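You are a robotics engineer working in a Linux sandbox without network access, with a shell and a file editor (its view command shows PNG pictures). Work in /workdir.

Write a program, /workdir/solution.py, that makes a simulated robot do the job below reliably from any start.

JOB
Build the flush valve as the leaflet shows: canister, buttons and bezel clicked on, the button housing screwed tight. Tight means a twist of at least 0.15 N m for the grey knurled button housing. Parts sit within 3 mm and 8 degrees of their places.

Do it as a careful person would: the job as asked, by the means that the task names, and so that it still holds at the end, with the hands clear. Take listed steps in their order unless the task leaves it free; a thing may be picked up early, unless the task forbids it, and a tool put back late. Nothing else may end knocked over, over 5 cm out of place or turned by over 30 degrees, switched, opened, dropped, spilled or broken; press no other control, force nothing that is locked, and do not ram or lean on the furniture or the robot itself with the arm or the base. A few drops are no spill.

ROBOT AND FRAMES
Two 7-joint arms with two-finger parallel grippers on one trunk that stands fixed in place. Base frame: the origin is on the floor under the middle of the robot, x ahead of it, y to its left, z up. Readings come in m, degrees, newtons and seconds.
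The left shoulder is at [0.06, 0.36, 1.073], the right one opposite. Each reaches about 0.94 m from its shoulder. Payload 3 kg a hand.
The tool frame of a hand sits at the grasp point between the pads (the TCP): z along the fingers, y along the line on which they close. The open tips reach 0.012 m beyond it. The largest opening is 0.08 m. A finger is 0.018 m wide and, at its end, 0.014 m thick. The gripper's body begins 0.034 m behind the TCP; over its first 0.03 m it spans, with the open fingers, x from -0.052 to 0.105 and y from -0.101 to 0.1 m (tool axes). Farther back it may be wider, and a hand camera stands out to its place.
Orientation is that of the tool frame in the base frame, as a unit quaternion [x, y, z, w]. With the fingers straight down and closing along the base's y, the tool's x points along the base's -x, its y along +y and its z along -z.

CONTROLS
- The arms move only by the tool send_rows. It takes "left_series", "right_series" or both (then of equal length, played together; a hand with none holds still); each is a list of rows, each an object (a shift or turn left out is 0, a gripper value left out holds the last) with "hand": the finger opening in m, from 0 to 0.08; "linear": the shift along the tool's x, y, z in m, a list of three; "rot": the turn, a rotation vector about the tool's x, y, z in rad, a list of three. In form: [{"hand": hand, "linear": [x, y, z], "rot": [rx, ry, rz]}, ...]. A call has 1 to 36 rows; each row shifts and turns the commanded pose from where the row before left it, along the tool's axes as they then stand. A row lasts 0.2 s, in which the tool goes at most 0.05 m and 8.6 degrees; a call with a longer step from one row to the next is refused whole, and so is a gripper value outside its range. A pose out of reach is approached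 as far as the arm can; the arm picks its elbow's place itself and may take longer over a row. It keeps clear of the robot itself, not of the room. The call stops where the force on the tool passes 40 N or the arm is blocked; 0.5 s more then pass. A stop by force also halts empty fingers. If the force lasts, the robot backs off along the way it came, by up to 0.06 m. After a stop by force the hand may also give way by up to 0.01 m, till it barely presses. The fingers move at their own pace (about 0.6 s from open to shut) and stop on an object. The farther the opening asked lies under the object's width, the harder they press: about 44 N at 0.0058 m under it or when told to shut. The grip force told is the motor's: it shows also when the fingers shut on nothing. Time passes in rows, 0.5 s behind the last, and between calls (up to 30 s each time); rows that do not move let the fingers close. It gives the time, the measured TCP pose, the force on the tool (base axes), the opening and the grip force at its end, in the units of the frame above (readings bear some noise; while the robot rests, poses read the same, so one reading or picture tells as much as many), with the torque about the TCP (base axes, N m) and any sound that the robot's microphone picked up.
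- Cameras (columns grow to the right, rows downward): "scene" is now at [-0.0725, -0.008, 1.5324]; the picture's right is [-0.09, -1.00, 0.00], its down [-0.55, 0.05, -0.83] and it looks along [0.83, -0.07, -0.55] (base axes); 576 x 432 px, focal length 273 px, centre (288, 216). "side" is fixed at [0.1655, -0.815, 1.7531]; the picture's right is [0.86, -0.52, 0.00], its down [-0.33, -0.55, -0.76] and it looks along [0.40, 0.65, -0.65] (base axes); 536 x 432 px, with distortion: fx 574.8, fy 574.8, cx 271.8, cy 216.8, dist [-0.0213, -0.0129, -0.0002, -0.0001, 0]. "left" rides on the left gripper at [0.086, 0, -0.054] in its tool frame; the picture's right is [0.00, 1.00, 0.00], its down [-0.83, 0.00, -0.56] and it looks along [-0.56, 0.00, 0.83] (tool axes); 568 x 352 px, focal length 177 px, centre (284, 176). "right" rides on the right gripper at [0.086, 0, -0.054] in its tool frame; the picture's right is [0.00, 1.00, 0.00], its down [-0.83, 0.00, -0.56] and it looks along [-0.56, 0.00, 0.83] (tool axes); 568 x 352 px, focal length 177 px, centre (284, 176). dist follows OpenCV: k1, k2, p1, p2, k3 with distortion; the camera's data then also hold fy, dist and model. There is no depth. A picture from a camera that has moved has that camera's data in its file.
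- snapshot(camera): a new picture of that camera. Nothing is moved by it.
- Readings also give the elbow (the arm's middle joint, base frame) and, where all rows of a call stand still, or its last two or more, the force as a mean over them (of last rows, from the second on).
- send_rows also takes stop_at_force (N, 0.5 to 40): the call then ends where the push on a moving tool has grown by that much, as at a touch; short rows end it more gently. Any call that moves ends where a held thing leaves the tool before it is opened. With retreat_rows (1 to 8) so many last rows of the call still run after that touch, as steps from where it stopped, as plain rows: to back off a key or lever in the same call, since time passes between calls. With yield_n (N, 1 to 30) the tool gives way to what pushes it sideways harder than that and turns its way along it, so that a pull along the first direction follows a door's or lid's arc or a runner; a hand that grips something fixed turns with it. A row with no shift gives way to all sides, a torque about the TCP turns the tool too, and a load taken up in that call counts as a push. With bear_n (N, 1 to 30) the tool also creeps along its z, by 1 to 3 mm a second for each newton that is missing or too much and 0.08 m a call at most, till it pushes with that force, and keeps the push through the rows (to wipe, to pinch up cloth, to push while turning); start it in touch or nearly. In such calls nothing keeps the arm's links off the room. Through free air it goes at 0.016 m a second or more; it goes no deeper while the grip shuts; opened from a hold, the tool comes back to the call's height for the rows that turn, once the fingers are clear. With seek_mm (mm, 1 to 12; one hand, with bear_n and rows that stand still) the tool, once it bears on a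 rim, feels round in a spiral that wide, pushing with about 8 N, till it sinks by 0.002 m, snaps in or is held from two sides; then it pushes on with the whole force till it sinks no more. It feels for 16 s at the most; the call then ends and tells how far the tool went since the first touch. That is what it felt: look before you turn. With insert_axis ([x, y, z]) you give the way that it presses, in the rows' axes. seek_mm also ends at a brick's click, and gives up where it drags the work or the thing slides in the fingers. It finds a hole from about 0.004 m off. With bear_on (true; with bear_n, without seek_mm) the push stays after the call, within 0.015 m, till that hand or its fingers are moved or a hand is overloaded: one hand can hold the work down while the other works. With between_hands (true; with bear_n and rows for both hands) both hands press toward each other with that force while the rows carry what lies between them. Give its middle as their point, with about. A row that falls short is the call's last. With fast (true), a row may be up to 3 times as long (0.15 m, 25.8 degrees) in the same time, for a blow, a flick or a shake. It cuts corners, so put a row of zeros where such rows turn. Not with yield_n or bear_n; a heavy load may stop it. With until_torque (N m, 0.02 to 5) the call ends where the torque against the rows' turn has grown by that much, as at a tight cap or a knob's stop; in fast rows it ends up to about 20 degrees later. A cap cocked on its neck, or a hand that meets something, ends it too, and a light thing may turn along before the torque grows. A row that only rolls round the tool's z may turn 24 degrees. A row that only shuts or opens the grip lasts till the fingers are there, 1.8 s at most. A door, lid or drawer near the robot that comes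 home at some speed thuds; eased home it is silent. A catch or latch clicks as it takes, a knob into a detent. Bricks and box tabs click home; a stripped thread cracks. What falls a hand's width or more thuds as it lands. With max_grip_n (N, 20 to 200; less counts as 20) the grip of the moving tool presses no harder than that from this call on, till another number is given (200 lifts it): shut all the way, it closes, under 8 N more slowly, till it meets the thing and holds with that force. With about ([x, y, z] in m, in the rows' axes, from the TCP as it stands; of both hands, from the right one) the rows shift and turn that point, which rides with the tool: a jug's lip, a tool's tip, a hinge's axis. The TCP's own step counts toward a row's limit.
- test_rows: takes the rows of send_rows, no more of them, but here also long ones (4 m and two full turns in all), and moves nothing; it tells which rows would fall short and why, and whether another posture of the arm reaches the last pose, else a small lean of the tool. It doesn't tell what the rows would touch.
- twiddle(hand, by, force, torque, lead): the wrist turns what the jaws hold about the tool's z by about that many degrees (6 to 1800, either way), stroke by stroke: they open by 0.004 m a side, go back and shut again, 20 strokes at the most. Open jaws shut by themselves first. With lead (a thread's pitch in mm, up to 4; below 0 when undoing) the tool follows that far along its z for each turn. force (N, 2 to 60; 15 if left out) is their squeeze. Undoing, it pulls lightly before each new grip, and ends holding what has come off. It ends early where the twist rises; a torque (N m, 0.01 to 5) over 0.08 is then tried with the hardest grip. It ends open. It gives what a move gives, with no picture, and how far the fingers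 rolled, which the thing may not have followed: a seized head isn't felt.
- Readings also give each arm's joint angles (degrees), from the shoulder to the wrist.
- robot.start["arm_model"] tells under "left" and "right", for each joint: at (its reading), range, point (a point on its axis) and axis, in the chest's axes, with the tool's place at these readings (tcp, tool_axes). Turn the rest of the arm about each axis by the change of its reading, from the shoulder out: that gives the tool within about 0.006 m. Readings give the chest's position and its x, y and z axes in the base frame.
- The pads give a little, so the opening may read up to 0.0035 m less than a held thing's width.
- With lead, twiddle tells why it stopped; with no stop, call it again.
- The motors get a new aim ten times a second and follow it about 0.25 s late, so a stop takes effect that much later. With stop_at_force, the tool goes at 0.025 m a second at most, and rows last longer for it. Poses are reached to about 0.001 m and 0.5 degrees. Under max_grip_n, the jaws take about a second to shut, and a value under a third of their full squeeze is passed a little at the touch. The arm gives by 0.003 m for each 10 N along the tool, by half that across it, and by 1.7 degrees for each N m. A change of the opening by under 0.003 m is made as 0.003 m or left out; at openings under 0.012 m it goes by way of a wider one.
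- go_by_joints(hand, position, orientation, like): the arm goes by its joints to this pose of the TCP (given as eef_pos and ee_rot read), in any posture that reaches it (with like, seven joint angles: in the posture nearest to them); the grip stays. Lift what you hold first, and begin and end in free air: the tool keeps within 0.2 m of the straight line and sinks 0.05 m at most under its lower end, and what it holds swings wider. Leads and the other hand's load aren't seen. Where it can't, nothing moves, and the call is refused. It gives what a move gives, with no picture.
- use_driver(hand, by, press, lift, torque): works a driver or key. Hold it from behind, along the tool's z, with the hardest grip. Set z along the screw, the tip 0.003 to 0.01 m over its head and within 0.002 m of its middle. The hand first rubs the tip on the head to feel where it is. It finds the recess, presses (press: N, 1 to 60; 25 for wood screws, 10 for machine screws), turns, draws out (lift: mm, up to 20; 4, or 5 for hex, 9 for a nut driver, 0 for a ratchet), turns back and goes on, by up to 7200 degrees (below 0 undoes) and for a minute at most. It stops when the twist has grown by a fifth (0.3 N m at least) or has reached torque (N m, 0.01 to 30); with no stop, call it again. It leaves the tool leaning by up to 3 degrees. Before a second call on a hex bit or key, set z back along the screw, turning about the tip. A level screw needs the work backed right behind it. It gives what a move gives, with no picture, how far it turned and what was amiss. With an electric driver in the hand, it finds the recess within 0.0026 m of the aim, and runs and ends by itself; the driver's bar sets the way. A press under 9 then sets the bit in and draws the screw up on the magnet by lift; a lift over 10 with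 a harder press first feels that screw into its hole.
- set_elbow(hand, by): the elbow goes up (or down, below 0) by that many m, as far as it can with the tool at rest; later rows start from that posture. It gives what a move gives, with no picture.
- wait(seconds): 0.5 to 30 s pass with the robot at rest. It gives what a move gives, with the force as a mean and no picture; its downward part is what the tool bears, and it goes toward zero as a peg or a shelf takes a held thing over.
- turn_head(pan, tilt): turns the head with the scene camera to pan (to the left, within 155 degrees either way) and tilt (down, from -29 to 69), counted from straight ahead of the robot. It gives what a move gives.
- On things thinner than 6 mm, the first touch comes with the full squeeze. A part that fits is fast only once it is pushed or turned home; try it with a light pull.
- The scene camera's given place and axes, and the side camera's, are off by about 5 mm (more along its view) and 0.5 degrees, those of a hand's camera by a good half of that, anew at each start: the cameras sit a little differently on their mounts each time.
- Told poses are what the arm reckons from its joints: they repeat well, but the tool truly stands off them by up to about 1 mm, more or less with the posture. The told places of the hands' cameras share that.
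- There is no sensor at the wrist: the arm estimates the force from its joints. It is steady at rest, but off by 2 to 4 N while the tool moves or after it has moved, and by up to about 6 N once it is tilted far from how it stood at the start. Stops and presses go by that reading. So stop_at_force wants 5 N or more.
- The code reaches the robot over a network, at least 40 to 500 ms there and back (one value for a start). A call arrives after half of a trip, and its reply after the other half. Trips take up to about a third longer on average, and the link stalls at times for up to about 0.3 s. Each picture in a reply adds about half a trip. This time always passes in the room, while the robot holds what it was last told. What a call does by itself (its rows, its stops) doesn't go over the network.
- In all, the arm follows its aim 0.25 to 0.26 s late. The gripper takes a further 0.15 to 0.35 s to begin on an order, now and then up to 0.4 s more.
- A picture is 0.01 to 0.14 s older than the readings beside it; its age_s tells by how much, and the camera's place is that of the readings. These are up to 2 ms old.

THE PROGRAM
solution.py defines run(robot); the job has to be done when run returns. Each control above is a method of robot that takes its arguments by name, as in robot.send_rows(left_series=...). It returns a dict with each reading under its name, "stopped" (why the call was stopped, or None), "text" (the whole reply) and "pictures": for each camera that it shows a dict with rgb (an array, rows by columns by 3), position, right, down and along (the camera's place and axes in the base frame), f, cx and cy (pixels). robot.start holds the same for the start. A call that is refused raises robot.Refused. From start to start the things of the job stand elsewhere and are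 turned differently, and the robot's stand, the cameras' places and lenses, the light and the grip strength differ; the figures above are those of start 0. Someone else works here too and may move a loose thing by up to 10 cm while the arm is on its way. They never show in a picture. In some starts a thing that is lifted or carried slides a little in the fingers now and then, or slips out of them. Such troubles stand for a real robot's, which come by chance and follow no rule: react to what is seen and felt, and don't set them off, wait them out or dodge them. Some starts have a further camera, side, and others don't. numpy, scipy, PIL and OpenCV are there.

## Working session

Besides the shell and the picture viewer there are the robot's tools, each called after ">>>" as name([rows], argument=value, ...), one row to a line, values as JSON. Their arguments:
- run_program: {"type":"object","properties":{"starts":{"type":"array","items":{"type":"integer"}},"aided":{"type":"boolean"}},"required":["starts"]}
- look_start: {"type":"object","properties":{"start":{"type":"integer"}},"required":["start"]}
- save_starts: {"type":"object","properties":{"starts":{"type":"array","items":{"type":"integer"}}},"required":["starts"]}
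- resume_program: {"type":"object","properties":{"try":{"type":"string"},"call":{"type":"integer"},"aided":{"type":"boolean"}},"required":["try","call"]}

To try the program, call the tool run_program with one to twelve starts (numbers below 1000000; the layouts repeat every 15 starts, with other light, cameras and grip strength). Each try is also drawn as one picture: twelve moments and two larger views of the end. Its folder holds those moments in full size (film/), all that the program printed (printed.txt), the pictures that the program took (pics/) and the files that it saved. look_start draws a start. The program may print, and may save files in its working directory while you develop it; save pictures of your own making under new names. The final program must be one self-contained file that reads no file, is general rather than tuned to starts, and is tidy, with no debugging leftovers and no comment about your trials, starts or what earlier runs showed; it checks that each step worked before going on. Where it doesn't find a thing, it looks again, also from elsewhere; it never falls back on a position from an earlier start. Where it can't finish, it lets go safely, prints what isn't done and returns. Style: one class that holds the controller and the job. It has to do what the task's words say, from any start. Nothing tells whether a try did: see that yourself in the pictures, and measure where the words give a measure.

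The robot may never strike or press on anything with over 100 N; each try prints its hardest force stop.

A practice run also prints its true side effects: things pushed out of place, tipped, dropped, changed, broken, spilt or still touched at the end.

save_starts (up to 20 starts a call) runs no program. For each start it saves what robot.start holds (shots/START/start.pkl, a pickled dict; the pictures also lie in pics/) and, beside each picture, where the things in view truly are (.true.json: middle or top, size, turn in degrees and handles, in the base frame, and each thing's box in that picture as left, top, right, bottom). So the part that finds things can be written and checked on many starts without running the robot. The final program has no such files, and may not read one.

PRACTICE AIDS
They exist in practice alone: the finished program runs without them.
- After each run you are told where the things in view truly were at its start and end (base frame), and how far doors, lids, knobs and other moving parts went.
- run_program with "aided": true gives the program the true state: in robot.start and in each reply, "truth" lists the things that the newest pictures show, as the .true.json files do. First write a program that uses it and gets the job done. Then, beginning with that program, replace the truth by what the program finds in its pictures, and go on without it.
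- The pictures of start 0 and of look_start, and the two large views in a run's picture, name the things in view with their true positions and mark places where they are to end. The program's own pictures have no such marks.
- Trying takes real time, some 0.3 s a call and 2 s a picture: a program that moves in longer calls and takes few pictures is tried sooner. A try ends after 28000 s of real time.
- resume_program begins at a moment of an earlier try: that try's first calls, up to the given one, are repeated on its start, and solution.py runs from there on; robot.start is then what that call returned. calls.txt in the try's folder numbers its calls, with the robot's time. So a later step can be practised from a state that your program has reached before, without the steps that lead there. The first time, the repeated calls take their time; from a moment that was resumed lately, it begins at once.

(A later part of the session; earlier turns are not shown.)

```bash
cd /workdir && cat src/b_robot.py
```

```text
class Trouble(Exception):
    """A step did not work."""


class ValveBuilder:
    def __init__(self, robot):
        self.robot = robot
        self.reading = dict(robot.start)
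        self.clicks = self.undone = 0
        self.aim = {hand: self.read_pose(hand) for hand in HANDS}
        self.offset = {hand: np.zeros(3) for hand in HANDS}
        self.mount = {hand: pose(CAMERA_PLACE, CAMERA_AXES) for hand in HANDS}
        self.held = {hand: None for hand in HANDS}
        self.world = {}
        self.leaflet = None
        self.built = []
        self.lost = {}
        self.home = None
        self.turned = 0.0
        self.drag = BRACE_DRAG
        self.attempt = 0
        self.dice = np.random.default_rng(0)

    # ------------------------------------------------------------------ moving

    def call(self, control, **arguments):
        """Uses a control, and notices when a part leaves the fingers."""
        try:
            reply = getattr(self.robot, control)(**arguments)
        except self.robot.Refused as refusal:
            raise Trouble(f'{control} was refused: {refusal}') from None
        self.reading.update(reply)
        self.note(control, arguments, reply)
        self.listen(reply.get('heard') or '')
        for hand, held in self.held.items():
            if held and (self.opening(hand) < max(held.width - 0.006, 0.003)
                         or 'left the tool' in (reply['stopped'] or '')):
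                self.aim[hand], self.held[hand] = self.read_pose(hand), None
                self.world[held.name] = self.tool(hand) @ held.pose
                raise self.missing(held.name, f'the {held.name} slipped out of the fingers')
        return reply

    def listen(self, sounds):
        """Counts the catches that have clicked home, and those that have popped open and not yet closed again."""
        for sound in sounds.split(', '):
            if sound == 'pop':
                self.undone += 1
            elif sound == 'snap' and self.undone:
                self.undone -= 1
            elif sound == 'snap':
                self.clicks += 1

    def missing(self, name, why):
        """Notes that a part has to be looked for, and gives the trouble to raise."""
        if name in self.built:
            self.lost['seat'] = self.world['seat'][:3, 3]
        else:
            self.lost[name] = middle_of(name, self.world.pop(name))
        return Trouble(why)

    def read_pose(self, hand):
        R = Rotation.from_quat(self.reading[hand + '_ee_rot']).as_matrix()
        return pose(self.reading[hand + '_eef_pos'], R)

    def tool(self, hand):
        """The measured tool pose, in the frame that this hand's camera reports in."""
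        return shifted(self.read_pose(hand), self.offset[hand])

    def opening(self, hand):
        return self.reading[hand + '_gripper_width']

    def push(self, hand):
        """The upward force on the tool."""
        return self.reading[hand + '_contact_force'][2]

    def path(self, hand, start, goal, step):
        """Evenly spaced poses from start to goal, the wrist going round the way that it can."""
        first, last = heading_of(hand, start), heading_of(hand, goal)
        lean, swing, shift = lean_of(start), lean_of(goal) - lean_of(start), goal[:3, 3] - start[:3, 3]
        angle = abs(last - first) + np.degrees(np.linalg.norm(swing))
        count = int(max(1, np.ceil(np.linalg.norm(shift) / step), np.ceil(angle / 8)))
        return [pose(start[:3, 3] + s * shift, turn(lean + s * swing) @ hand_axes(first + s * (last - first)))
                for s in np.arange(1, count + 1) / count]

    def move(self, hand, *goals, step=0.04, opening=None, rest=1, **options):
        """Takes the tool through the goals on straight lines. Returns why it stopped, or None."""
        poses = [self.aim[hand]]
        for goal in goals:
            poses += self.path(hand, poses[-1], shifted(goal, -self.offset[hand]), step)
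            poses += poses[-1:]
        poses = poses[:-1] + poses[-1:] * rest
        poses[1:] = [within_reach(hand, T) for T in poses[1:]]
        rows = []
        for before, after in zip(poses, poses[1:]):
            change = invert(before) @ after
            rows.append({'linear': change[:3, 3].tolist(),
                         'rot': Rotation.from_matrix(change[:3, :3]).as_rotvec().tolist()})
        if opening is not None:
            rows[0]['hand'] = float(opening)
        for first in range(0, len(rows), 36):
            stopped = self.call('send_rows', **{hand + '_series': rows[first:first + 36]}, **options)['stopped']
            if stopped:
                self.aim[hand] = self.read_pose(hand)
                return stopped
        miss = invert(poses[-1]) @ self.read_pose(hand)
        shift, swing = miss[:3, 3], Rotation.from_matrix(miss[:3, :3]).as_rotvec()
        size = np.linalg.norm(shift) + 0.1 * np.linalg.norm(swing)
        trust = 0.5 if size < 0.0015 else 1.0
        self.aim[hand] = poses[-1] @ pose(trust * shift, turn(trust * swing))
        return 'it fell short' if size > 0.012 else None

    def go(self, hand, *goals, **options):
        """A move through free air."""
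        stopped = self.move(hand, *goals, **options)
        if stopped:
            raise Trouble(f'the {hand} arm stopped: {stopped}')

    def aimed(self, hand):
        return shifted(self.aim[hand], self.offset[hand])

    def set_fingers(self, hand, opening, **options):
        self.call('send_rows', **{hand + '_series': [{'hand': float(np.clip(opening, 0, 0.08))}, {}, {}]}, **options)

    def clearance(self, points, skip=()):
        """The least gap between these points and the known things, each as a column on the table."""
        gap = 1.0
        for name, T in self.world.items():
            if name in skip or np.linalg.norm(points[:, :2] - T[:2, 3], axis=1).min() > 0.15:
                continue
            for x, y, r, foot, top in CYLINDERS[name]:
                if r > 0:
                    ends = apply(T, [[x, y, foot], [x, y, top]])
                    for end in np.linspace(*ends, 8) + UP * r if askew(T) else ends[1:]:
                        side = np.linalg.norm(points[:, :2] - end[:2], axis=1) - r
                        over = points[:, 2] - end[2]
                        outside = np.hypot(np.maximum(side, 0), np.maximum(over, 0))
                        gap = min(gap, np.where(outside > 0, outside, np.maximum(side, over)).min())
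        return min(gap, self.leaflet_gap(points))

    def leaflet_gap(self, points):
        """The least gap between these points and the leaflet, which leans back on its stand."""
        if self.leaflet is None:
            return 1.0
        x, y, z = apply(invert(self.leaflet), points).T
        return np.maximum.reduce([np.abs(y) - 0.213, 0.342 * z - 0.94 * x, z - 0.265]).min() - 0.005

    def bulk(self, hand, opening=None):
        """Points of the gripper and of what it holds, in the tool frame."""
        points = gripper_points(self.opening(hand) if opening is None else opening)
        held = self.held[hand]
        return np.vstack([points, apply(held.pose, hull_points(held.name))]) if held else points

    def travel(self, hand, goal, opening=None, rest=1):
        """Goes to the goal by way of a height that clears everything between."""
        start = self.aimed(hand)
        points = self.bulk(hand) if opening is None else np.vstack([self.bulk(hand), self.bulk(hand, opening)])

        def room(T):
            return min(self.clearance(apply(T, points)), apply(T, points)[:, 2].min() - TABLE + 0.004)

        def free(a, b, margin):
            return all(room(T) > margin for T in self.path(hand, a, b, 0.015))

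        ends, step = min(room(start), room(goal)), 0.02 if self.held[hand] else 0.04
        if ends > 0.004 and free(start, goal, min(0.015, ends - 0.001)):
            return self.go(hand, goal, step=step, opening=opening, rest=rest)
        for z in np.arange(max(start[2, 3], goal[2, 3]), 1.15, 0.015):
            over = [shifted(T, UP * (z - T[2, 3])) for T in (start, goal)]
            if free(*over, 0.015):
                return self.go(hand, *over, goal, step=step, opening=opening, rest=rest)
        raise Trouble(f'no free way for the {hand} arm')

    def park(self, hand):
        p = SHOULDER[hand] + [0.48, 0.06 * SENSE[hand], -0.08]
        if np.linalg.norm(self.aimed(hand)[:3, 3] - p) > 0.01:
            self.travel(hand, pose(p, hand_axes(bearing(hand, p))), rest=0)

    # ------------------------------------------------------------------ seeing

    def snap(self, hand):
        picture = self.call('snapshot', camera=hand)['pictures'][hand]
        axes = Rotation.from_matrix(np.array([picture[k] for k in ('right', 'down', 'along')]).T).as_matrix()
        tool = pose(picture['position'], axes) @ invert(pose(CAMERA_PLACE, CAMERA_AXES))
        self.offset[hand] += 0.6 * (tool[:3, 3] - self.tool(hand)[:3, 3])
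        view = SimpleNamespace(hand=hand, tool=tool, f=picture['f'],
                               centre=np.array([picture['cx'], picture['cy']]) - 0.5,
                               image=cv2.GaussianBlur(picture['rgb'].astype(np.float32), (0, 0), 0.6))
        view.strength, view.depth = edge_strength(view.image), self.gripper_depth(view, self.opening(hand))
        return view

    def gripper_depth(self, view, opening):
        """For each pixel, how far the camera can see before the gripper is in the way."""
        rows, columns = view.image.shape[:2]
        rays = grid(np.arange(2, columns, 4), np.arange(2, rows, 4), [view.f]) - [*view.centre, 0]
        depths = np.arange(0.02, 0.14, 0.002)
        hits = np.array([inside_gripper(apply(self.mount[view.hand], rays * d / view.f), opening) for d in depths]).T
        depth = np.where(hits.any(1), depths[hits.argmax(1)], 9).reshape(len(range(2, rows, 4)), -1)
        return cv2.erode(cv2.resize(np.float32(depth), (columns, rows), interpolation=cv2.INTER_NEAREST), None)

    def camera(self, view):
        return view.tool @ self.mount[view.hand]

    def project(self, view, points):
        q = apply(invert(self.camera(view)), points)
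        return q[..., :2] / np.maximum(q[..., 2:], 1e-3) * view.f + view.centre

    def in_picture(self, view, points):
        """Which points are in the picture and not behind the gripper."""
        pixels = self.project(view, points)
        size = np.array(view.depth.shape[::-1])
        at = np.clip(pixels, 0, size - 1).round().astype(int)
        camera = self.camera(view)
        return (np.all((pixels > 4) & (pixels < size - 5), axis=-1)
                & ((points - camera[:3, 3]) @ camera[:3, 2] < view.depth[at[..., 1], at[..., 0]]))

    def in_sight(self, view, points, things):
        """Which points are in the picture with none of the things before them."""
        seen = self.in_picture(view, points)
        rays = self.camera(view)[:3, 3] - points
        length = np.linalg.norm(rays, axis=1, keepdims=True)
        steps = np.r_[np.arange(0.7, 8, 0.9), np.arange(8, 40, 2), np.arange(40, 200, 4)] * MM
        trail = points[:, None] + np.minimum(steps / length, 1)[..., None] * rays[:, None]
        for name, T in things.items():
            middle = middle_of(name, T) - points
            along = np.clip((middle * rays).sum(1, keepdims=True) / length ** 2, 0, 1)
            near = seen & (np.linalg.norm(middle - along * rays, axis=1) < radius_of(name) + height_of(name) / 2)
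            if near.any():
                seen[near] = ~inside_part(name, apply(invert(T), trail[near])).any(1)
        return seen

    def things_in(self, view):
        held = self.held[view.hand]
        return {**self.world, held.name: view.tool @ held.pose} if held else dict(self.world)

    def edges_of(self, view, name, placed, in_hand=False):
        """The points and tangents of a placed part's edges that this view shows, in the part's frame."""
        T = placed[name]
        points, tangents = outline(name, apply(invert(T), self.camera(view)[:3, 3]), in_hand or askew(T))
        seen = self.in_sight(view, apply(T, points), {**self.things_in(view), **placed})
        return points[seen], tangents[seen]

    def match(self, view, T, edges, window):
        """For each edge point: its place, its miss in pixels, the contrast, and pixels per m of shift."""
        points = apply(T, edges[0])
        pixels = self.project(view, points)
        tangents = self.project(view, apply(T, edges[0] + 1e-4 * edges[1])) - pixels
        normals = tangents[:, ::-1] * [1, -1] / (np.linalg.norm(tangents, axis=1, keepdims=True) + 1e-9)
        miss, contrast = edge_offsets(view.image, pixels, normals, window)
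        camera = self.camera(view)
        depth = (points - camera[:3, 3]) @ camera[:3, 2]
        slope = np.c_[normals * view.f, -(normals * (pixels - view.centre)).sum(1)] / depth[:, None]
        return points, miss, contrast, slope @ camera[:3, :3].T

    @staticmethod
    def weights(miss, contrast, window):
        return np.clip((contrast - 3) / 15, 0, 1) / (1 + (miss / max(0.35, window / 4)) ** 2) ** 2

    def fit(self, things, views, spread, windows=(5, 3, 2, 1.5, 1.5), in_hand=False):
        """Moves the things as one onto their edges in the views; in_hand: poses are in the tool frame.

        spread: how far off they may be along (mm) and about (degrees) the frame's x, y, z.
        Returns their new poses and the share of their edges that were found there."""
        prior = np.diag(1 / (np.array(spread, float) * np.repeat([MM, np.pi / 180], 3) + 1e-7) ** 2)
        frames = [view.tool if in_hand else np.eye(4) for view in views]
        pivot = np.mean([middle_of(name, T) for name, T in things.items()], axis=0)
        motion, moved, edges, found, total = np.zeros(6), things, {}, 0, 0
        for round_, window in enumerate(windows):
            normal, pull, found, total = prior.copy(), -prior @ motion, 0, 0
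            for k, (view, frame) in enumerate(zip(views, frames)):
                placed = {name: frame @ T for name, T in moved.items()}
                for name, T in placed.items():
                    if round_ % 2 == 0:
                        edges[k, name] = self.edges_of(view, name, placed, in_hand)
                    if len(edges[k, name][0]):
                        points, miss, contrast, slope = self.match(view, T, edges[k, name], window)
                        lever = np.cross(points - apply(frame, pivot + motion[:3]), slope)
                        jacobian = np.c_[slope @ frame[:3, :3], lever @ frame[:3, :3]]
                        weighted = jacobian.T * self.weights(miss, contrast, window)
                        normal, pull = normal + weighted @ jacobian, pull + weighted @ miss
                        found += ((np.abs(miss) < 0.7) & (contrast > 5)).sum()
                        total += len(miss)
            motion += np.linalg.solve(normal, pull)
            change = pose(pivot + motion[:3], turn(motion[3:])) @ pose(-pivot)
            moved = {name: change @ T for name, T in things.items()}
        return moved, found / max(total, 20)

    def calibrate(self, hand, views, names, windows=(4, 3, 2, 1.5, 1.5)):
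        """Refines the camera's mount together with the places of the named parts."""
        count = 6 + 3 * len(names)
        prior = np.diag(1 / np.r_[[5 * MM] * 3, [0.008] * 3, [3 * MM, 3 * MM, 0.05] * len(names)] ** 2)
        for window in windows:
            normal, pull = prior.copy(), np.zeros(count)
            for k, name in enumerate(names):
                T = self.world[name]
                for view in views:
                    edge = self.edges_of(view, name, {name: T})
                    if len(edge[0]):
                        points, miss, contrast, slope = self.match(view, T, edge, window)
                        jacobian = np.zeros((len(miss), count))
                        jacobian[:, :3] = -slope @ view.tool[:3, :3]
                        jacobian[:, 3:6] = -np.cross(points - self.camera(view)[:3, 3], slope) @ view.tool[:3, :3]
                        jacobian[:, 6 + 3 * k:9 + 3 * k] = np.c_[slope[:, :2], np.cross(points - T[:3, 3], slope)[:, 2]]
                        weighted = jacobian.T * self.weights(miss, contrast, window)
                        normal, pull = normal + weighted @ jacobian, pull + weighted @ miss
            change = np.linalg.solve(normal, pull)
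            mount = self.mount[hand]
            self.mount[hand] = pose(mount[:3, 3] + change[:3], turn(change[3:6]) @ mount[:3, :3])
            for name, (dx, dy, angle) in zip(names, change[6:].reshape(-1, 3)):
                T = self.world[name]
                self.world[name] = pose(T[:3, 3] + [dx, dy, 0], turn(UP * angle) @ T[:3, :3])
```

```bash
cd /workdir && cat src/b_search.py
```

```text
    # ------------------------------------------------------------------ finding

    def edge_field(self, view, plane):
        """The picture's edges laid on a level map, as doubled angles, and the weight of each cell."""
        corner = apply(invert(self.camera(view)), plane[0, 0])
        lens = np.array([[view.f, 0, view.centre[0]], [0, view.f, view.centre[1]], [0, 0, 1]])
        warp = lens @ np.c_[self.camera(view)[:2, :3].T * CELL, corner]
        flat, strength, depth = (
            cv2.warpPerspective(layer, warp, plane.shape[1::-1], flags=cv2.INTER_LINEAR | cv2.WARP_INVERSE_MAP)
            for layer in (view.image, view.strength, view.depth))
        gx, gy = (cv2.Sobel(flat, -1, *order) for order in ((1, 0), (0, 1)))
        cosine, sine = (cv2.transform(layer, np.ones((1, 3))) for layer in (gx * gx - gy * gy, 2 * gx * gy))
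        weight = self.nearness(view, plane) * cv2.erode(np.float32(depth > 1), None)
        strength *= weight / (np.hypot(cosine, sine) + 1e-6)
        return cosine * strength, sine * strength, weight

    def nearness(self, view, points):
        """A weight that falls off with the distance from the camera."""
        rays = np.float32(points - self.camera(view)[:3, 3])
        return np.clip((0.45 - np.sqrt(np.einsum('...i,...i', rays, rays))) / 0.2, 0, 1)

    def colours_at(self, views, points):
        """The log colours that the views show at rows of points, and their weights."""
        logs = np.log([10 + cv2.remap(view.image, np.float32(self.project(view, points)), None, cv2.INTER_LINEAR)
                       for view in views])
        weights = np.array([self.nearness(view, points) * self.in_picture(view, points) for view in views])
        return logs @ np.float32([[1, 0, 1 / 3], [-1, -1, 1 / 3], [0, 1, 1 / 3]]), weights

    def circle_peaks(self, name, foot, views, ground):
        """The poses on the ground, raised by foot, at which the views show something like a part's top rims."""
        rims = np.array([c for c, shape in zip(CYLINDERS[name], SHAPES[name]) if 't' in shape[-1]])
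        shares = np.sqrt(np.abs(rims[:, 2])) / np.sqrt(np.abs(rims[:, 2])).sum()
        yaws = np.arange(0, STEPS[name].symmetry or 1, 10)
        scores, seen = np.zeros((len(yaws), *ground.shape[:2]), np.float32), 0.5
        for view in views:
            fields, supports = {top: self.edge_field(view, ground + UP * (foot + top)) for top in set(rims[:, 4])}, []
            for (_, _, r, _, top), share in zip(rims, shares):
                support, weight = ring_support(fields[top], abs(r))
                supports.append(support * float(share))
                seen = seen + weight * share
            for score, yaw in zip(scores, yaws):
                steps = -np.round(rims[:, :2] @ yawed(yaw)[:2, :2].T / CELL).astype(int)
                score += cv2.dilate(sum(np.roll(s, tuple(by), (1, 0)) for s, by in zip(supports, steps)), None)
        return [(score, pose(ground[i, j] + UP * foot, yawed(yaws[k])))
                for score, k, i, j in peaks_of(scores / seen, 100)]

    def line_peaks(self, name, foot, views, ground):
        """The poses on the ground, raised by foot, at which the views show something like a lying part."""
        axis = middle_of(name, lying_pose(name, UP * foot, 0))
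        cosine, sine, weight = sum(np.array(self.edge_field(view, ground + axis)) for view in views)
        headings = np.arange(0, 360, 6)
        scores = np.array([cv2.filter2D(np.float32((cosine * np.cos(a) + sine * np.sin(a)) / (weight + 0.5)), -1,
                                        side_view(name, heading))
                           for heading, a in zip(headings, np.radians(2 * headings))])
        return [(score, lying_pose(name, ground[i, j] + UP * foot, headings[k]))
                for score, k, i, j in peaks_of(scores, 100)]

    def likeness(self, name, poses, views, middle):
        """For each pose, how well the colours that the views show there suit the part, from 0 to 1."""
        colours, weights = self.colours_at(views, table_cells(middle, 0.25, 0.25)[::5, ::5])
        table = np.median(colours[weights > 0.2], axis=0)
        colours, weights = self.colours_at(views, np.array([apply(T, core_points(name)) for T in poses]))
        alike = np.exp(-(((colours - table - COLOURS[name]) / [0.45, 0.45, 1.0]) ** 2).sum(-1))
        return np.sqrt((alike * weights).sum((0, 2)) / (weights.sum((0, 2)) + 1))

    def search(self, name, views, middle, size, foot, lying=False):
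        """Candidates (score, pose), the best first, for a part within size of a place and at that height."""
        peaks = (self.line_peaks if lying else self.circle_peaks)(name, foot, views, table_cells(middle, size, size))
        peaks = [(score, T) for score, T in peaks if self.leaflet_gap(middle_of(name, T)[None]) > 0.005]
        alike = self.likeness(name, [T for _, T in peaks], views, middle) if peaks else []
        return sorted(((score * share, T) for (score, T), share in zip(peaks, alike)), key=lambda peak: -peak[0])

    @staticmethod
    def assign(candidates):
        """The best poses for the parts at which none overlaps another."""
        options = [(0.0, {})]
        for name, peaks in candidates.items():
            best = sorted((peak for peak in peaks if peak[0] > 0.15), key=lambda peak: -peak[0])[:8]
            options += [(total + score, {**chosen, name: T}) for total, chosen in options for score, T in best
                        if apart(name, T, chosen)]
            options = sorted(options, key=lambda option: -option[0])[:60]
        return options[0][1]

    def find_leaflet(self, views):
        """The middle of the leaflet's lower front edge, with x pointing behind it."""
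        ground = table_cells((0.98, 0), 0.2, 0.5)
        cosine, sine, weight = sum(np.array(self.edge_field(view, ground)) for view in views)
        x, y = np.meshgrid(np.arange(-0.12, 0.121, CELL), np.arange(-0.22, 0.221, CELL))
        options = []
        for yaw in np.radians(np.arange(-30, 31, 1.5)):
            across, along = x * np.cos(yaw) + y * np.sin(yaw), y * np.cos(yaw) - x * np.sin(yaw)
            line = np.float32(np.exp(-(across / 0.004) ** 2) * (np.abs(along) < 0.21))
            field = (cosine * np.cos(2 * yaw) + sine * np.sin(2 * yaw)) / (weight + 0.3)
            support = cv2.filter2D(field, -1, line / line.sum(), borderType=cv2.BORDER_CONSTANT)
            options.append((support.max(), pose(ground.reshape(-1, 3)[support.argmax()], turn(UP * yaw))))
        self.log('leaflet', max(o[0] for o in options))
        return max(options, key=lambda option: option[0])[1]

    def find_board(self):
        """The board's pose, from the parts that stand on it."""
        names = [name for name in ON_BOARD if name in self.world and self.world[name][2, 3] > TABLE + 0.004]
        if len(names) > 1:
            along, middle = np.polyfit([ON_BOARD[name][0] * MM for name in names],
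                                       [self.world[name][:2, 3] for name in names], 1)
            self.world['board'] = pose([*middle, TABLE], turn(UP * np.arctan2(along[1], along[0])))

    def survey_views(self, hand, rise):
        """Pictures of this hand's half of the table, the wrist going round on two spots."""
        views = []
        for x, y, z, rolls in ((0.62, 0.28, 0.205, [0]), (0.67, 0.18, 0.18, [-180, -90, 0, 90]),
                               (0.76, 0.1, 0.19, [10]), (0.79, 0.27, 0.2, [90, 0, -90, -180])):
            p = np.array([x - rise, y * SENSE[hand], TABLE + z + rise])
            for roll in rolls:
                self.travel(hand, pose(p, hand_axes(bearing(hand, p) + SENSE[hand] * roll)), 0.08, rest=2)
                views.append(self.snap(hand))
        self.park(hand)
        return views

    def survey(self, rise):
        """Looks over the whole table for the parts and trues up the cameras on them."""
        for hand in HANDS:
            self.park(hand)
        views = {hand: self.survey_views(hand, rise) for hand in HANDS}
        for windows in ((8, 8, 6, 6, 4, 4, 3, 2), (4, 3, 3, 2, 2, 1.5, 1.5)):
            self.leaflet = self.find_leaflet(views['left'] + views['right'])
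            candidates = {name: [peak for hand in HANDS for peak in self.search(
                name, views[hand], HALF[hand], 0.29, ON_BOARD.get(name, (0, 0))[1] * MM)] for name in STEPS}
            self.world = self.assign(candidates)
            self.report(candidates, self.world)
            for hand in HANDS:
                near = [name for name, T in self.world.items() if T[1, 3] * SENSE[hand] > -0.05]
                self.calibrate(hand, views[hand], near, windows)
        self.find_board()

    def look_around(self, near):
        """Pictures from over a place, the wrist going round."""
        hand, other = sorted(HANDS, key=lambda hand: np.linalg.norm(near - SHOULDER[hand]))
        self.park(other)
        p, views = np.array([np.clip(near[0] + 0.02, 0.55, 0.8), near[1], TABLE + 0.19]), []
        p[:2] += (SHOULDER[hand] - p)[:2] * max(1 - 0.74 / np.linalg.norm((SHOULDER[hand] - p)[:2]), 0)
        for roll in (0, 90, -90, -180):
            T = pose(p, hand_axes(bearing(hand, p) + SENSE[hand] * roll))
            while self.clearance(apply(T, self.bulk(hand, 0.08))) < 0.012 and T[2, 3] < TABLE + 0.24:
                T = shifted(T, UP * 0.01)
            self.travel(hand, T, 0.08, rest=2)
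            views.append(self.snap(hand))
        return views

    def closest(self, views, place):
        """Of the views that show a place, the four nearest to it."""
        views = [view for view in views if self.in_picture(view, place[None])[0] and self.nearness(view, place) > 0.1]
        return sorted(views, key=lambda view: -self.nearness(view, place))[:4]

    def weigh(self, name, views, T):
        """Fits a part from a rough pose, and scores the outcome by its edges and its colour."""
        place, free = middle_of(name, T), askew(T)
        views = self.closest(views, place)
        if len(views) < 2:
            return Lead(0.0, place, {name: T})
        found, share = self.fit({name: T}, views, (6, 6, 0.3 + 3 * free, 8 * free, 8 * free, 12), (9, 6, 4, 3, 2, 1.5))
        T = found[name] if free else pose([*found[name][:2, 3], T[2, 3]], yawed(yaw_of(found[name])))
        points = apply(T, hull_points(name))
        odds = (lowest(name, T) > TABLE - 0.003 and self.leaflet_gap(middle_of(name, T)[None]) > 0.005
                and (apart(name, T, self.world) or self.near_goal(name, T)))
        if leaning(name, T):
            odds *= 0.9 if self.clearance(np.vstack([points, (points + points[::-1]) / 2]), [name]) < 0.01 else 0.7
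        return Lead(odds * share * self.likeness(name, [T], views, place)[0], middle_of(name, T), {name: T})

    def locate(self, name, views, middle, size):
        """The best lead that the views give to a part that stands, lies, leans or has fallen onto the valve."""
        def best(foot, lying):
            peaks = self.search(name, views, middle, size, foot * MM, lying)
            return [T for _, T in peaks if apart(name, T, self.world)][:3]

        if name in self.built:
            return self.locate_valve(views, middle, size)
        poses = [T for foot in {0, ON_BOARD.get(name, (0, 0))[1]} for T in best(foot, False)]
        if height_of(name) > 0.015:
            for T in best(0, True):
                poses += [T, lying_pose(name, middle_of(name, T) * [1, 1, 0] + UP * TABLE, heading_along(T) + 180)]
        if self.due(name):
            poses += self.landings(name, 0.012)
        leads = [self.weigh(name, views, T) for T in poses] + [Lead(0.0, middle, {name: pose(middle)})]
        for trial in range(200):
            leads.sort(key=lambda lead: -lead.score)
            if leads[0].score > SURE:
                break
            k = trial % min(len(leads), 6 - trial // 40)
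            lead = self.weigh(name, views, jolted(name, leads[k].poses[name], self.dice))
            while lead.score > leads[k].score:
                leads[k], lead = lead, self.weigh(name, views, lead.poses[name])
        self.log('   leads', trial, *['%.2f %s;' % (l.score, ps(l.poses[name])) for l in leads[:3]])
        return max(leads, key=lambda lead: lead.score)

    def locate_valve(self, views, middle, size):
        """The best lead that the views give to the valve, shifted or turned as a whole."""
        seat, leads = self.world['seat'], []
        places = [pose(seat[:3, 3], yawed(by) @ seat[:3, :3]) for by in range(-36, 13, 12)]
        for _, T in self.search('seat', views, middle, size, 0)[:4]:
            places += [T, pose(T[:3, 3], seat[:3, :3])]
        for T in places:
            valve = {name: T @ invert(seat) @ self.world[name] for name in self.built}
            found, share = self.fit(valve, self.closest(views, T[:3, 3] + UP * 0.03), (5, 5, 0, 0, 0, 8),
                                    (8, 5, 3, 2, 1.5, 1.5))
            leads.append(Lead(share, found['seat'][:3, 3], found))
        return max(leads, key=lambda lead: lead.score)

    def review(self, name, near):
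        """Looks round a place for a part, and for its neighbours that have gone too. Returns the lead to the part."""
        views = self.look_around(near)
        gone = {other: T for other, T in self.world.items() if other in STEPS and other not in self.built
                and np.linalg.norm((T[:3, 3] - near)[:2]) < 0.14 and self.weigh(other, views, T).score < 0.35}
        for other in gone:
            del self.world[other]
        for other, T in gone.items():
            lead = self.locate(other, views, T[:3, 3], 0.12)
            self.log('note neighbour', other, '%.2f' % lead.score, lead.place * 1000)
            self.world.update(lead.poses if lead.score > LIKELY else {other: T})
        if set(gone) & set(ON_BOARD):
            self.find_board()
        return self.locate(name, views, near, 0.17)

    def find_again(self, name, near):
        """Looks for a part round about where it was last, and then wherever a look over the table points to."""
        for hand in (None, *sorted(HANDS, key=lambda hand: np.linalg.norm(near - SHOULDER[hand]))):
            if hand:
                self.park(HANDS[hand == 'left'])
                near = self.locate(name, self.survey_views(hand, 0.04), HALF[hand], 0.29).place
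            for _ in range(2):
                lead = self.review(name, near)
                if lead.score > LIKELY - 0.025 * self.attempt:
                    return self.world.update(lead.poses)
                near, before = lead.place, near
                if np.linalg.norm((near - before)[:2]) < 0.04:
                    break
        raise Trouble(f'the {name} is not to be found')
```

```bash
cd /workdir && sed -n 1,320p src/c_job.py
```

```text
    # ------------------------------------------------------------------ planning

    def goal(self, name):
        """Where a part is to go, judging by the part that takes it."""
        step = STEPS[name]
        mate = self.world[step.mate]
        yaw = yaw_of(mate)
        if step.mate == 'canister':
            along = self.world['pipe'][:3, 3] + self.world['pipe'][:3, 2] * 0.11 - mate[:3, 3]
            yaw = np.degrees(np.arctan2(along[1], along[0])) + THREAD_TURN * (name == 'housing')
        return pose(mate[:3, 3], yawed(yaw)) @ pose(np.array(step.place) * MM)

    def due(self, name):
        """Whether a part is the next one to go on."""
        return list(STEPS).index(name) == len(self.built)

    def landings(self, name, drop):
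        """Where a part that is let go that far over its place may come to rest; the brace droops toward the pipe."""
        return [self.goal(name) @ pose(UP * rise, turn([0, np.radians(droop), 0]))
                for rise in np.arange(0, drop + 0.001, 0.006) for droop in ((0, 3.5, 7) if name == 'brace' else (0,))]

    def near_goal(self, name, T):
        """Whether the next part stands in its place or on the way down to it."""
        return self.due(name) and np.linalg.norm((T - self.goal(name))[:2, 3]) < 0.003 and not toppled(T)

    def on_valve(self, name):
        """The target of putting a part in its place: its poses, the way in, and how far it may be let fall."""
        step = STEPS[name]
        slack = 0 if step.click or name == 'housing' else max(step.entry - 8, 0) * MM
        poses = [self.goal(name) @ pose(np.zeros(3), yawed(by)) for by in range(0, 360, step.symmetry or 10)]
        return SimpleNamespace(poses=poses, entry=step.entry * MM, slack=slack, final=True)

    def on_table(self, name):
        """The targets of setting a part down on a free spot: standing, or else lying with its foot to the back."""
        room = {tuple(p): self.clearance(p[None], [name])
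                for p in grid(np.arange(0.6, 0.77, 0.02), np.arange(-0.3, 0.31, 0.02), [TABLE])}
        spots = []
        for p in np.array(sorted(room, key=lambda p: 0.05 * (p[0] + abs(p[1])) - min(room[p], 0.08))):
            if room[tuple(p)] > radius_of(name) + 0.012 and all(np.linalg.norm(p - q) > 0.07 for q in spots):
                spots.append(p)
        standing = [pose(p, yawed(by)) for p in spots[:4] for by in range(0, 360, 15)]
        lying = [lying_pose(name, p, by) for p in spots[:6] for by in range(150, 211, 15)]
        lying = [T for T in lying if self.clearance(apply(T, hull_points(name)), [name]) > 0.012]
        slack = 0.02 if height_of(name) < 2.5 * radius_of(name) else 0.003
        return [SimpleNamespace(poses=poses, entry=0.0, slack=slack, final=False) for poses in (standing, lying)]

    def rate(self, hand, T, points, skip, rise, slack=0.0):
        """How good a tool pose is (below 0: no good), and how far within slack it must be raised to be free."""
        roll, lean = wrist_roll(hand, T), 180 - tilt_of(T)
        if lean > 80 or abs(roll + 45) > 150 or (arm := posture(hand, T)).spare < 0.01:
            return -1.0, 0.0
        reach = min(arm.spare, spare_reach(hand, shifted(T, UP * rise))) - 0.01
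        if reach < 0 or (arm.bend > 20 and (arm.twist > 95 or abs(roll + wrap(arm.roll - roll) + 45) > 150)):
            return -1.0, 0.0
        ahead, aside, _ = np.abs(yawed(arm.twist)[:, 0]) * np.sin(np.radians(arm.bend))
        skew = np.degrees(np.arctan2(aside, ahead + 0.15))
        points = np.vstack([apply(T, points), arm.wrist + grid([-0.05, 0.05], [-0.05, 0.05], [-0.07])])
        raised = max(TABLE + 0.001 - points[:, 2].min(), 0)
        while raised <= slack and (gap := self.clearance(points + UP * raised, [skip]) - 0.002) < 0:
            raised += max(-gap, 0.001)
        if raised > slack:
            return -1.0, 0.0
        return (3 + min(gap / 0.02, 1) + min(reach / 0.03, 1) - abs(roll) / 900 * (1 + min(lean, 20) / 5)
                - (lean + skew) / 100 - (skew / 60) ** 2 - raised / 0.05), raised

    def standing_grips(self, hand, name):
        """Widths and tool poses to take a part that stands, in groups that hold a round part alike."""
        step, T = STEPS[name], self.world[name]
        holds = BRACE_HOLDS if name == 'brace' else [(0, step.width, bearing(hand, T[:3, 3]) - yaw_of(T), 10)]
        for (along, width, first, stride), pitch in product(holds, range(-50, 76, 5)):
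            tips = 0.012 * np.cos(np.radians(pitch)) + 0.009 * abs(np.sin(np.radians(pitch)))
            height = max(step.grip * MM, step.floor * MM + tips + 0.0025, TABLE - T[2, 3] + tips + 0.0015)
            yield width * MM, [T @ pose([along * MM, 0, height], hand_axes(first + by, pitch))
                               for by in range(0, 360, stride)]

    def lying_grips(self, hand, name):
        """The same for a part that lies: across it or, if it is short, end to end or askew.

        A part too thin for the middle of the pads is taken by their lower corner."""
        T, length = self.world[name], height_of(name)
        holds = [(2 * max(r for _, _, r, foot, top in CYLINDERS[name] if foot <= height <= top), height, 0)
                 for height in np.linspace(0.006, length - 0.004, 9 if length > 0.05 else 5)]
        if length < 0.05:
            girth = 2 * radius_of(name)
            holds += [(length, length / 2, 90)]
            holds += [(width + 0.3 * other, length / 2, across + skew) for skew in (-22, 22)
                      for width, other, across in ((girth, length, 0), (length, girth, 90))]
        for (width, height, across), pitch, flip in product(holds, range(-50, 31, 5), (0, 180)):
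            group, shut, fingers = [], gripper_points(width + 0.005), gripper_points(width + PLAY)[:108]
            for side in (0, -10, 10, -20, 20) if width > 0.02 and not across else (0,):
                R = turn(T[:3, 2] * np.radians(side)) @ hand_axes(heading_along(T) + across + flip, pitch)
                corner = R @ [0.009 * np.sign(pitch), 0, 0.012]
                for part in (0, 0.2, 0.4, 0.6, 0.7, 0.8):
                    P = pose(apply(T, UP * height) - part * corner, R)
                    tips = apply(P, fingers)
                    if (spare_reach(hand, P) > 0 and tips[:, 2].min() > TABLE + 0.0012
                            and not touches(name, apply(invert(T) @ P, shut), 0.002)
                            and self.clearance(tips, [name]) > 0.002):
                        group.append(P)
                        break
            yield width, group

    def best_place(self, hand, held, target):
        """The best way to bring a part that is held like this to the target, or None."""
        points, plans = gripper_points(held.width + PLAY), []
        for goal in (goal for goal in target.poses if toppled(goal) or abs(held.pose[1, 2]) < 0.15):
            place = goal @ invert(held.pose)
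            score, drop = self.rate(hand, place, points, held.name, target.entry + 0.02, target.slack)
            if score > 0:
                plans.append(SimpleNamespace(score=score - abs(held.pose[1, 2] * held.pose[1, :2]).sum() * 3, hand=hand,
                                             width=held.width, goal=goal, place=place, drop=drop, final=target.final))
        return max(plans, key=lambda plan: plan.score, default=None)

    def plan(self, name, targets):
        """The best hand and tool poses to take a part where it is and to bring it to the first target possible."""
        T, picks = self.world[name], []
        for hand in HANDS:
            for width, group in (self.lying_grips if toppled(T) else self.standing_grips)(hand, name):
                points = gripper_points(width + PLAY)
                rated = [(self.rate(hand, P, points, name, 0.05)[0], P) for P in group]
                rated = sorted(((score + self.dice.uniform(0, 0.2 * self.attempt), hand, width, P)
                                for score, P in rated if score > 0), key=lambda pick: -pick[0])
                picks += rated if STEPS[name].symmetry and not toppled(T) else rated[:1]
        for target in targets:
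            best = None
            for score, hand, width, P in sorted(picks, key=lambda pick: -pick[0]):
                if best and score + 5 < best.score:
                    break
                plan = self.best_place(hand, SimpleNamespace(name=name, pose=invert(P) @ T, width=width), target)
                if plan and (not best or score + plan.score > best.score):
                    best, plan.pick, plan.score = plan, P, score + plan.score
            if best:
                return best
        raise self.missing(name, f'no arm can take the {name} where it is')

    # ------------------------------------------------------------------ measuring

    def look(self, hand, hover, opening=None):
        """Pictures from both sides of the hover pose, where there is room, and then from that pose."""
        views = []
        first = np.sign(hover[:3, 1] @ (self.aimed(hand) - hover)[:3, 3]) or 1
        for side in (first, -first):
            for shift, rise in ((0.045, 0.01), (0.03, 0.01), (0.045, 0.04), (0.03, 0.04)):
                T = shifted(hover, hover[:3, 1] * side * shift + UP * rise)
                if spare_reach(hand, T) > 0.006 and self.clearance(apply(T, self.bulk(hand, opening))) > 0.008:
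                    self.travel(hand, T, opening, rest=2)
                    views.append(self.snap(hand))
                    break
        self.travel(hand, hover, opening, rest=2)
        return views + [self.snap(hand)]

    def measure(self, guesses, views, spread, least):
        """Measures things that stand as one, from the best guess; their known height trues up the camera.

        Tells whether at least that share of their edges was found."""
        guess, found, share = max(((guess, *self.fit(guess, views, spread)) for guess in guesses), key=lambda g: g[2])
        if share >= least:
            name, hand = next(iter(found)), views[0].hand
            sink = UP * (middle_of(name, guess[name]) - middle_of(name, found[name]))[2]
            sink *= abs(sink[2]) < 0.0025
            self.world.update({name: shifted(T, sink) for name, T in found.items()})
            self.mount[hand] = shifted(self.mount[hand], sink @ views[0].tool[:3, :3])
        return share >= least

    def measure_loose(self, name, views):
        before = self.world[name]
        peaks = [] if askew(before) else self.search(name, views, before[:3, 3], 0.06, before[2, 3] - TABLE)[:2]
        others = [T for score, T in peaks
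                  if score > 0.2 and apart(name, T, self.world) and np.linalg.norm((T - before)[:3, 3]) > 0.002]
        lean = 1.5 if askew(before) or name in ('pipe', 'green rod', 'blue rod') else 0
        if not self.measure([{name: T} for T in [before] + others], views, (3, 3, 1, lean, lean, 10),
                            max(0.48 - 0.04 * self.attempt, 0.36)):
            raise self.missing(name, f'the {name} is not where it was')

    def measure_valve(self, mate, views):
        """Measures the valve as a whole, and then the part of it that matters now."""
        valve = {name: self.world[name] for name in self.built}
        if not self.measure([valve], views, (3, 3, 1, 0, 0, 4), 0.42):
            lead = self.locate_valve(views, valve['seat'][:3, 3], 0.13)
            if not self.measure([lead.poses], views, (3, 3, 1, 0, 0, 4), max(0.42 - 0.04 * self.attempt, 0.3)):
                raise self.missing('seat', 'the valve is not where it was')
        names = self.built[self.built.index(mate):] if mate == 'housing' else [mate]
        if names != self.built:
            self.world.update(self.refit(names, views, 12 * (mate == 'housing')))

    def refit(self, names, views, doubt):
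        """The poses of some parts of the valve, which may have turned about its axis by that many degrees."""
        parts, axis = {name: self.world[name] for name in names}, self.world['seat'][:3, 3]
        windows = (8, 8, 6, 6, 4, 3, 2, 1.5) if doubt else (3, 2, 1.5, 1.5)
        fits = {by: self.fit(spun(parts, axis, by), views, (1, 1, 0.5, 0, 0, 3), windows)
                for by in range(-doubt, doubt + 1, 4)}
        return fits[max(fits, key=lambda by: fits[by][1] - 0.002 * abs(by))][0]

    def measure_held(self, hand, views):
        """Measures how the part sits in the fingers: it may have slid down and, in a doubtful grip, swung round."""
        held, down, fits = self.held[hand], -views[-1].tool[2, :3], []
        for slide, swing in product(np.arange(-3, 12.1, 1.5), range(-12, 13, 4) if held.doubtful else [0]):
            guess = pose(down * slide * MM, turn([0, np.radians(swing - held.swing), 0])) @ held.pose
            found, share = self.fit({held.name: guess}, views[-2:], (0.6, 1, 0.8, 0.5, 1.5 if swing else 0.7, 0.7),
                                    (4, 3, 2, 1.5), in_hand=True)
            fits.append((share - 0.01 * abs(slide) - 0.003 * abs(swing) - 0.06 * bool(swing), swing, found[held.name]))
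        score, swing, found = max(fits, key=lambda outcome: outcome[0])
        self.log('held', '%.2f' % score, (found - held.pose)[:3, 3] * 1000, 'swing %.1f' % tilt_of(invert(held.pose) @ found))
        if score < 0.3:
            raise Trouble(f'the {held.name} does not sit in the fingers as it should')
        held.pose, held.swing = found, swing

    # ------------------------------------------------------------------ handling

    def settle(self, hand, goal, point):
        """Comes down on the goal, and again until a point that rides with the tool is well over its mark."""
        for attempt in range(4):
            self.go(hand, *[shifted(goal, UP * 0.005)][:attempt], goal, step=0.005, rest=2)
            miss = apply(self.tool(hand), point) - apply(goal, point)
            self.log('   settle', miss * 1000)
            if np.linalg.norm(miss[:2]) < (0.3 + 0.1 * attempt) * MM:
                break

    def grasp(self, hand, name, pick, width):
        """Looks at a part from close by and shuts the fingers on it."""
        before = self.world[name]
        grip = invert(before) @ pick
        hover = shifted(pick, UP * (apply(before, hull_points(name))[:, 2].max() + 0.028 - pick[2, 3]))
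        self.park(HANDS[hand == 'left'])
        views = self.look(hand, hover, width + PLAY)
        if name in self.built:
            self.measure_valve(name, views)
        else:
            self.measure_loose(name, views)
        if not STEPS[name].symmetry and not toppled(before):
            self.world[name] = self.world[name] @ pose(np.zeros(3), yawed(yaw_of(before) - yaw_of(self.world[name])))
        if difference(self.world[name] @ grip, pick) > 0.025:
            raise Trouble(f'the {name} has been moved')
        pick = self.world[name] @ grip
        self.go(hand, shifted(pick, UP * (hover[2, 3] - pick[2, 3] - 0.008)), rest=0)
        if self.move(hand, shifted(pick, UP * 0.004), step=0.005, rest=0, stop_at_force=12):
            raise self.missing(name, f'the fingers met something on their way down to the {name}')
        self.settle(hand, pick, np.zeros(3))
        self.set_fingers(hand, 0)
        self.log('grip', self.opening(hand) * 1000, self.reading[hand + '_grasp_force'], self.reading[hand + '_contact_force'])
        if not max(width - (0.014 if toppled(before) else 0.004), 0.004) < self.opening(hand) < width + 0.002:
            raise self.missing(name, f'the fingers did not shut on the {name}')
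        inside = invert(self.tool(hand)) @ self.world.pop(name)
        inside[1, 3] = -inside[1, :3] @ grip[:3, 3]
        self.held[hand] = SimpleNamespace(name=name, pose=inside, width=self.opening(hand) + 0.001,
                                          doubtful=toppled(before), swing=0)

    def release(self, hand):
        """Opens the fingers and draws them up clear of everything under them."""
        held, self.held[hand] = self.held[hand], None
        self.world[held.name] = self.tool(hand) @ held.pose
        self.set_fingers(hand, held.width + PLAY)
        rise = 0.02
        while rise < 0.15 and self.clearance(apply(shifted(self.aimed(hand), UP * rise), self.bulk(hand, 0))) < 0.012:
            rise += 0.005
        self.go(hand, shifted(self.aimed(hand), UP * rise), step=0.015, rest=2)

    def let_down(self, hand, depth):
        """Lowers the held part by that much, or until it rests on something, and lets go of it."""
        self.move(hand, shifted(self.aimed(hand), -UP * depth), step=0.002, stop_at_force=7)
        self.release(hand)

    def set_down(self, plan):
        """Puts the held part on its spot of the table."""
        hand, name = plan.hand, self.held[plan.hand].name
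        self.travel(hand, shifted(plan.goal @ invert(self.held[hand].pose), UP * (plan.drop + 0.006)))
        self.let_down(hand, 0.006 if plan.drop else 0.009)
        self.world[name] = plan.goal

    def carrying_pose(self, plan, goal, rise):
        """The tool pose that has the held part upright, this far over the goal."""
        held = self.held[plan.hand]
        yaw, symmetry = yaw_of(plan.place @ held.pose), STEPS[held.name].symmetry
        if symmetry:
            yaw += wrap(yaw_of(goal) - yaw, symmetry)
        return pose(goal[:3, 3] + UP * rise, yawed(yaw)) @ invert(held.pose)

    def level(self, hand, goal):
        """How far the held part's foot is over the goal."""
        return (self.tool(hand) @ self.held[hand].pose)[2, 3] - goal[2, 3]

    def caught(self, hand, goal):
        """Whether the housing is past the rim and on its thread, though it may have slid down in the fingers."""
        if self.level(hand, goal) > 0.008:
            self.measure_held(hand, [self.snap(hand)])
        return self.level(hand, goal) <= 0.008

    def insert(self, name, plan):
        """Threads the held part on: until it clicks, or as far as its place or as the fingers can follow it."""
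        hand, step, clicks = plan.hand, STEPS[name], self.clicks
        over = step.entry * MM + 0.012
        for _ in range(3):
            hover = self.carrying_pose(plan, self.goal(name), over)
            views = self.look(hand, hover)
            self.measure_valve(step.mate, views)
            self.measure_held(hand, views)
            goal, level = self.goal(name), step.entry * MM
            if difference(hover, self.carrying_pose(plan, goal, over)) > 0.012:
                plan = self.best_place(hand, self.held[hand], self.on_valve(name))
                self.log('note replanned', bool(plan))
                if not plan:
                    break
                continue
            for k, nudge in enumerate(NUDGES):
                line = shifted(goal, nudge)
                self.settle(hand, self.carrying_pose(plan, line, level + 0.0025), self.held[hand].pose[:3, 3])
                end = plan.drop or -0.003
                stopped = self.move(hand, self.carrying_pose(plan, line, max(level - 0.007, end)),
                                    step=step.push / 6000, stop_at_force=step.push)
                self.log('entry', bool(stopped), *self.state_of(hand, goal))
                if not stopped and level - 0.007 > end:
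                    self.move(hand, self.carrying_pose(plan, line, end), step=0.003, stop_at_force=step.push)
                    self.log('down', '', *self.state_of(hand, goal))
                if name == 'housing' and self.caught(hand, goal):
                    return
                level = self.level(hand, goal)
                if step.click and level < 0.003 and self.clicks == clicks:
                    self.press(hand, step.click + 3 * k)
                if self.clicks > clicks if step.click else level < plan.drop + 0.003:
```

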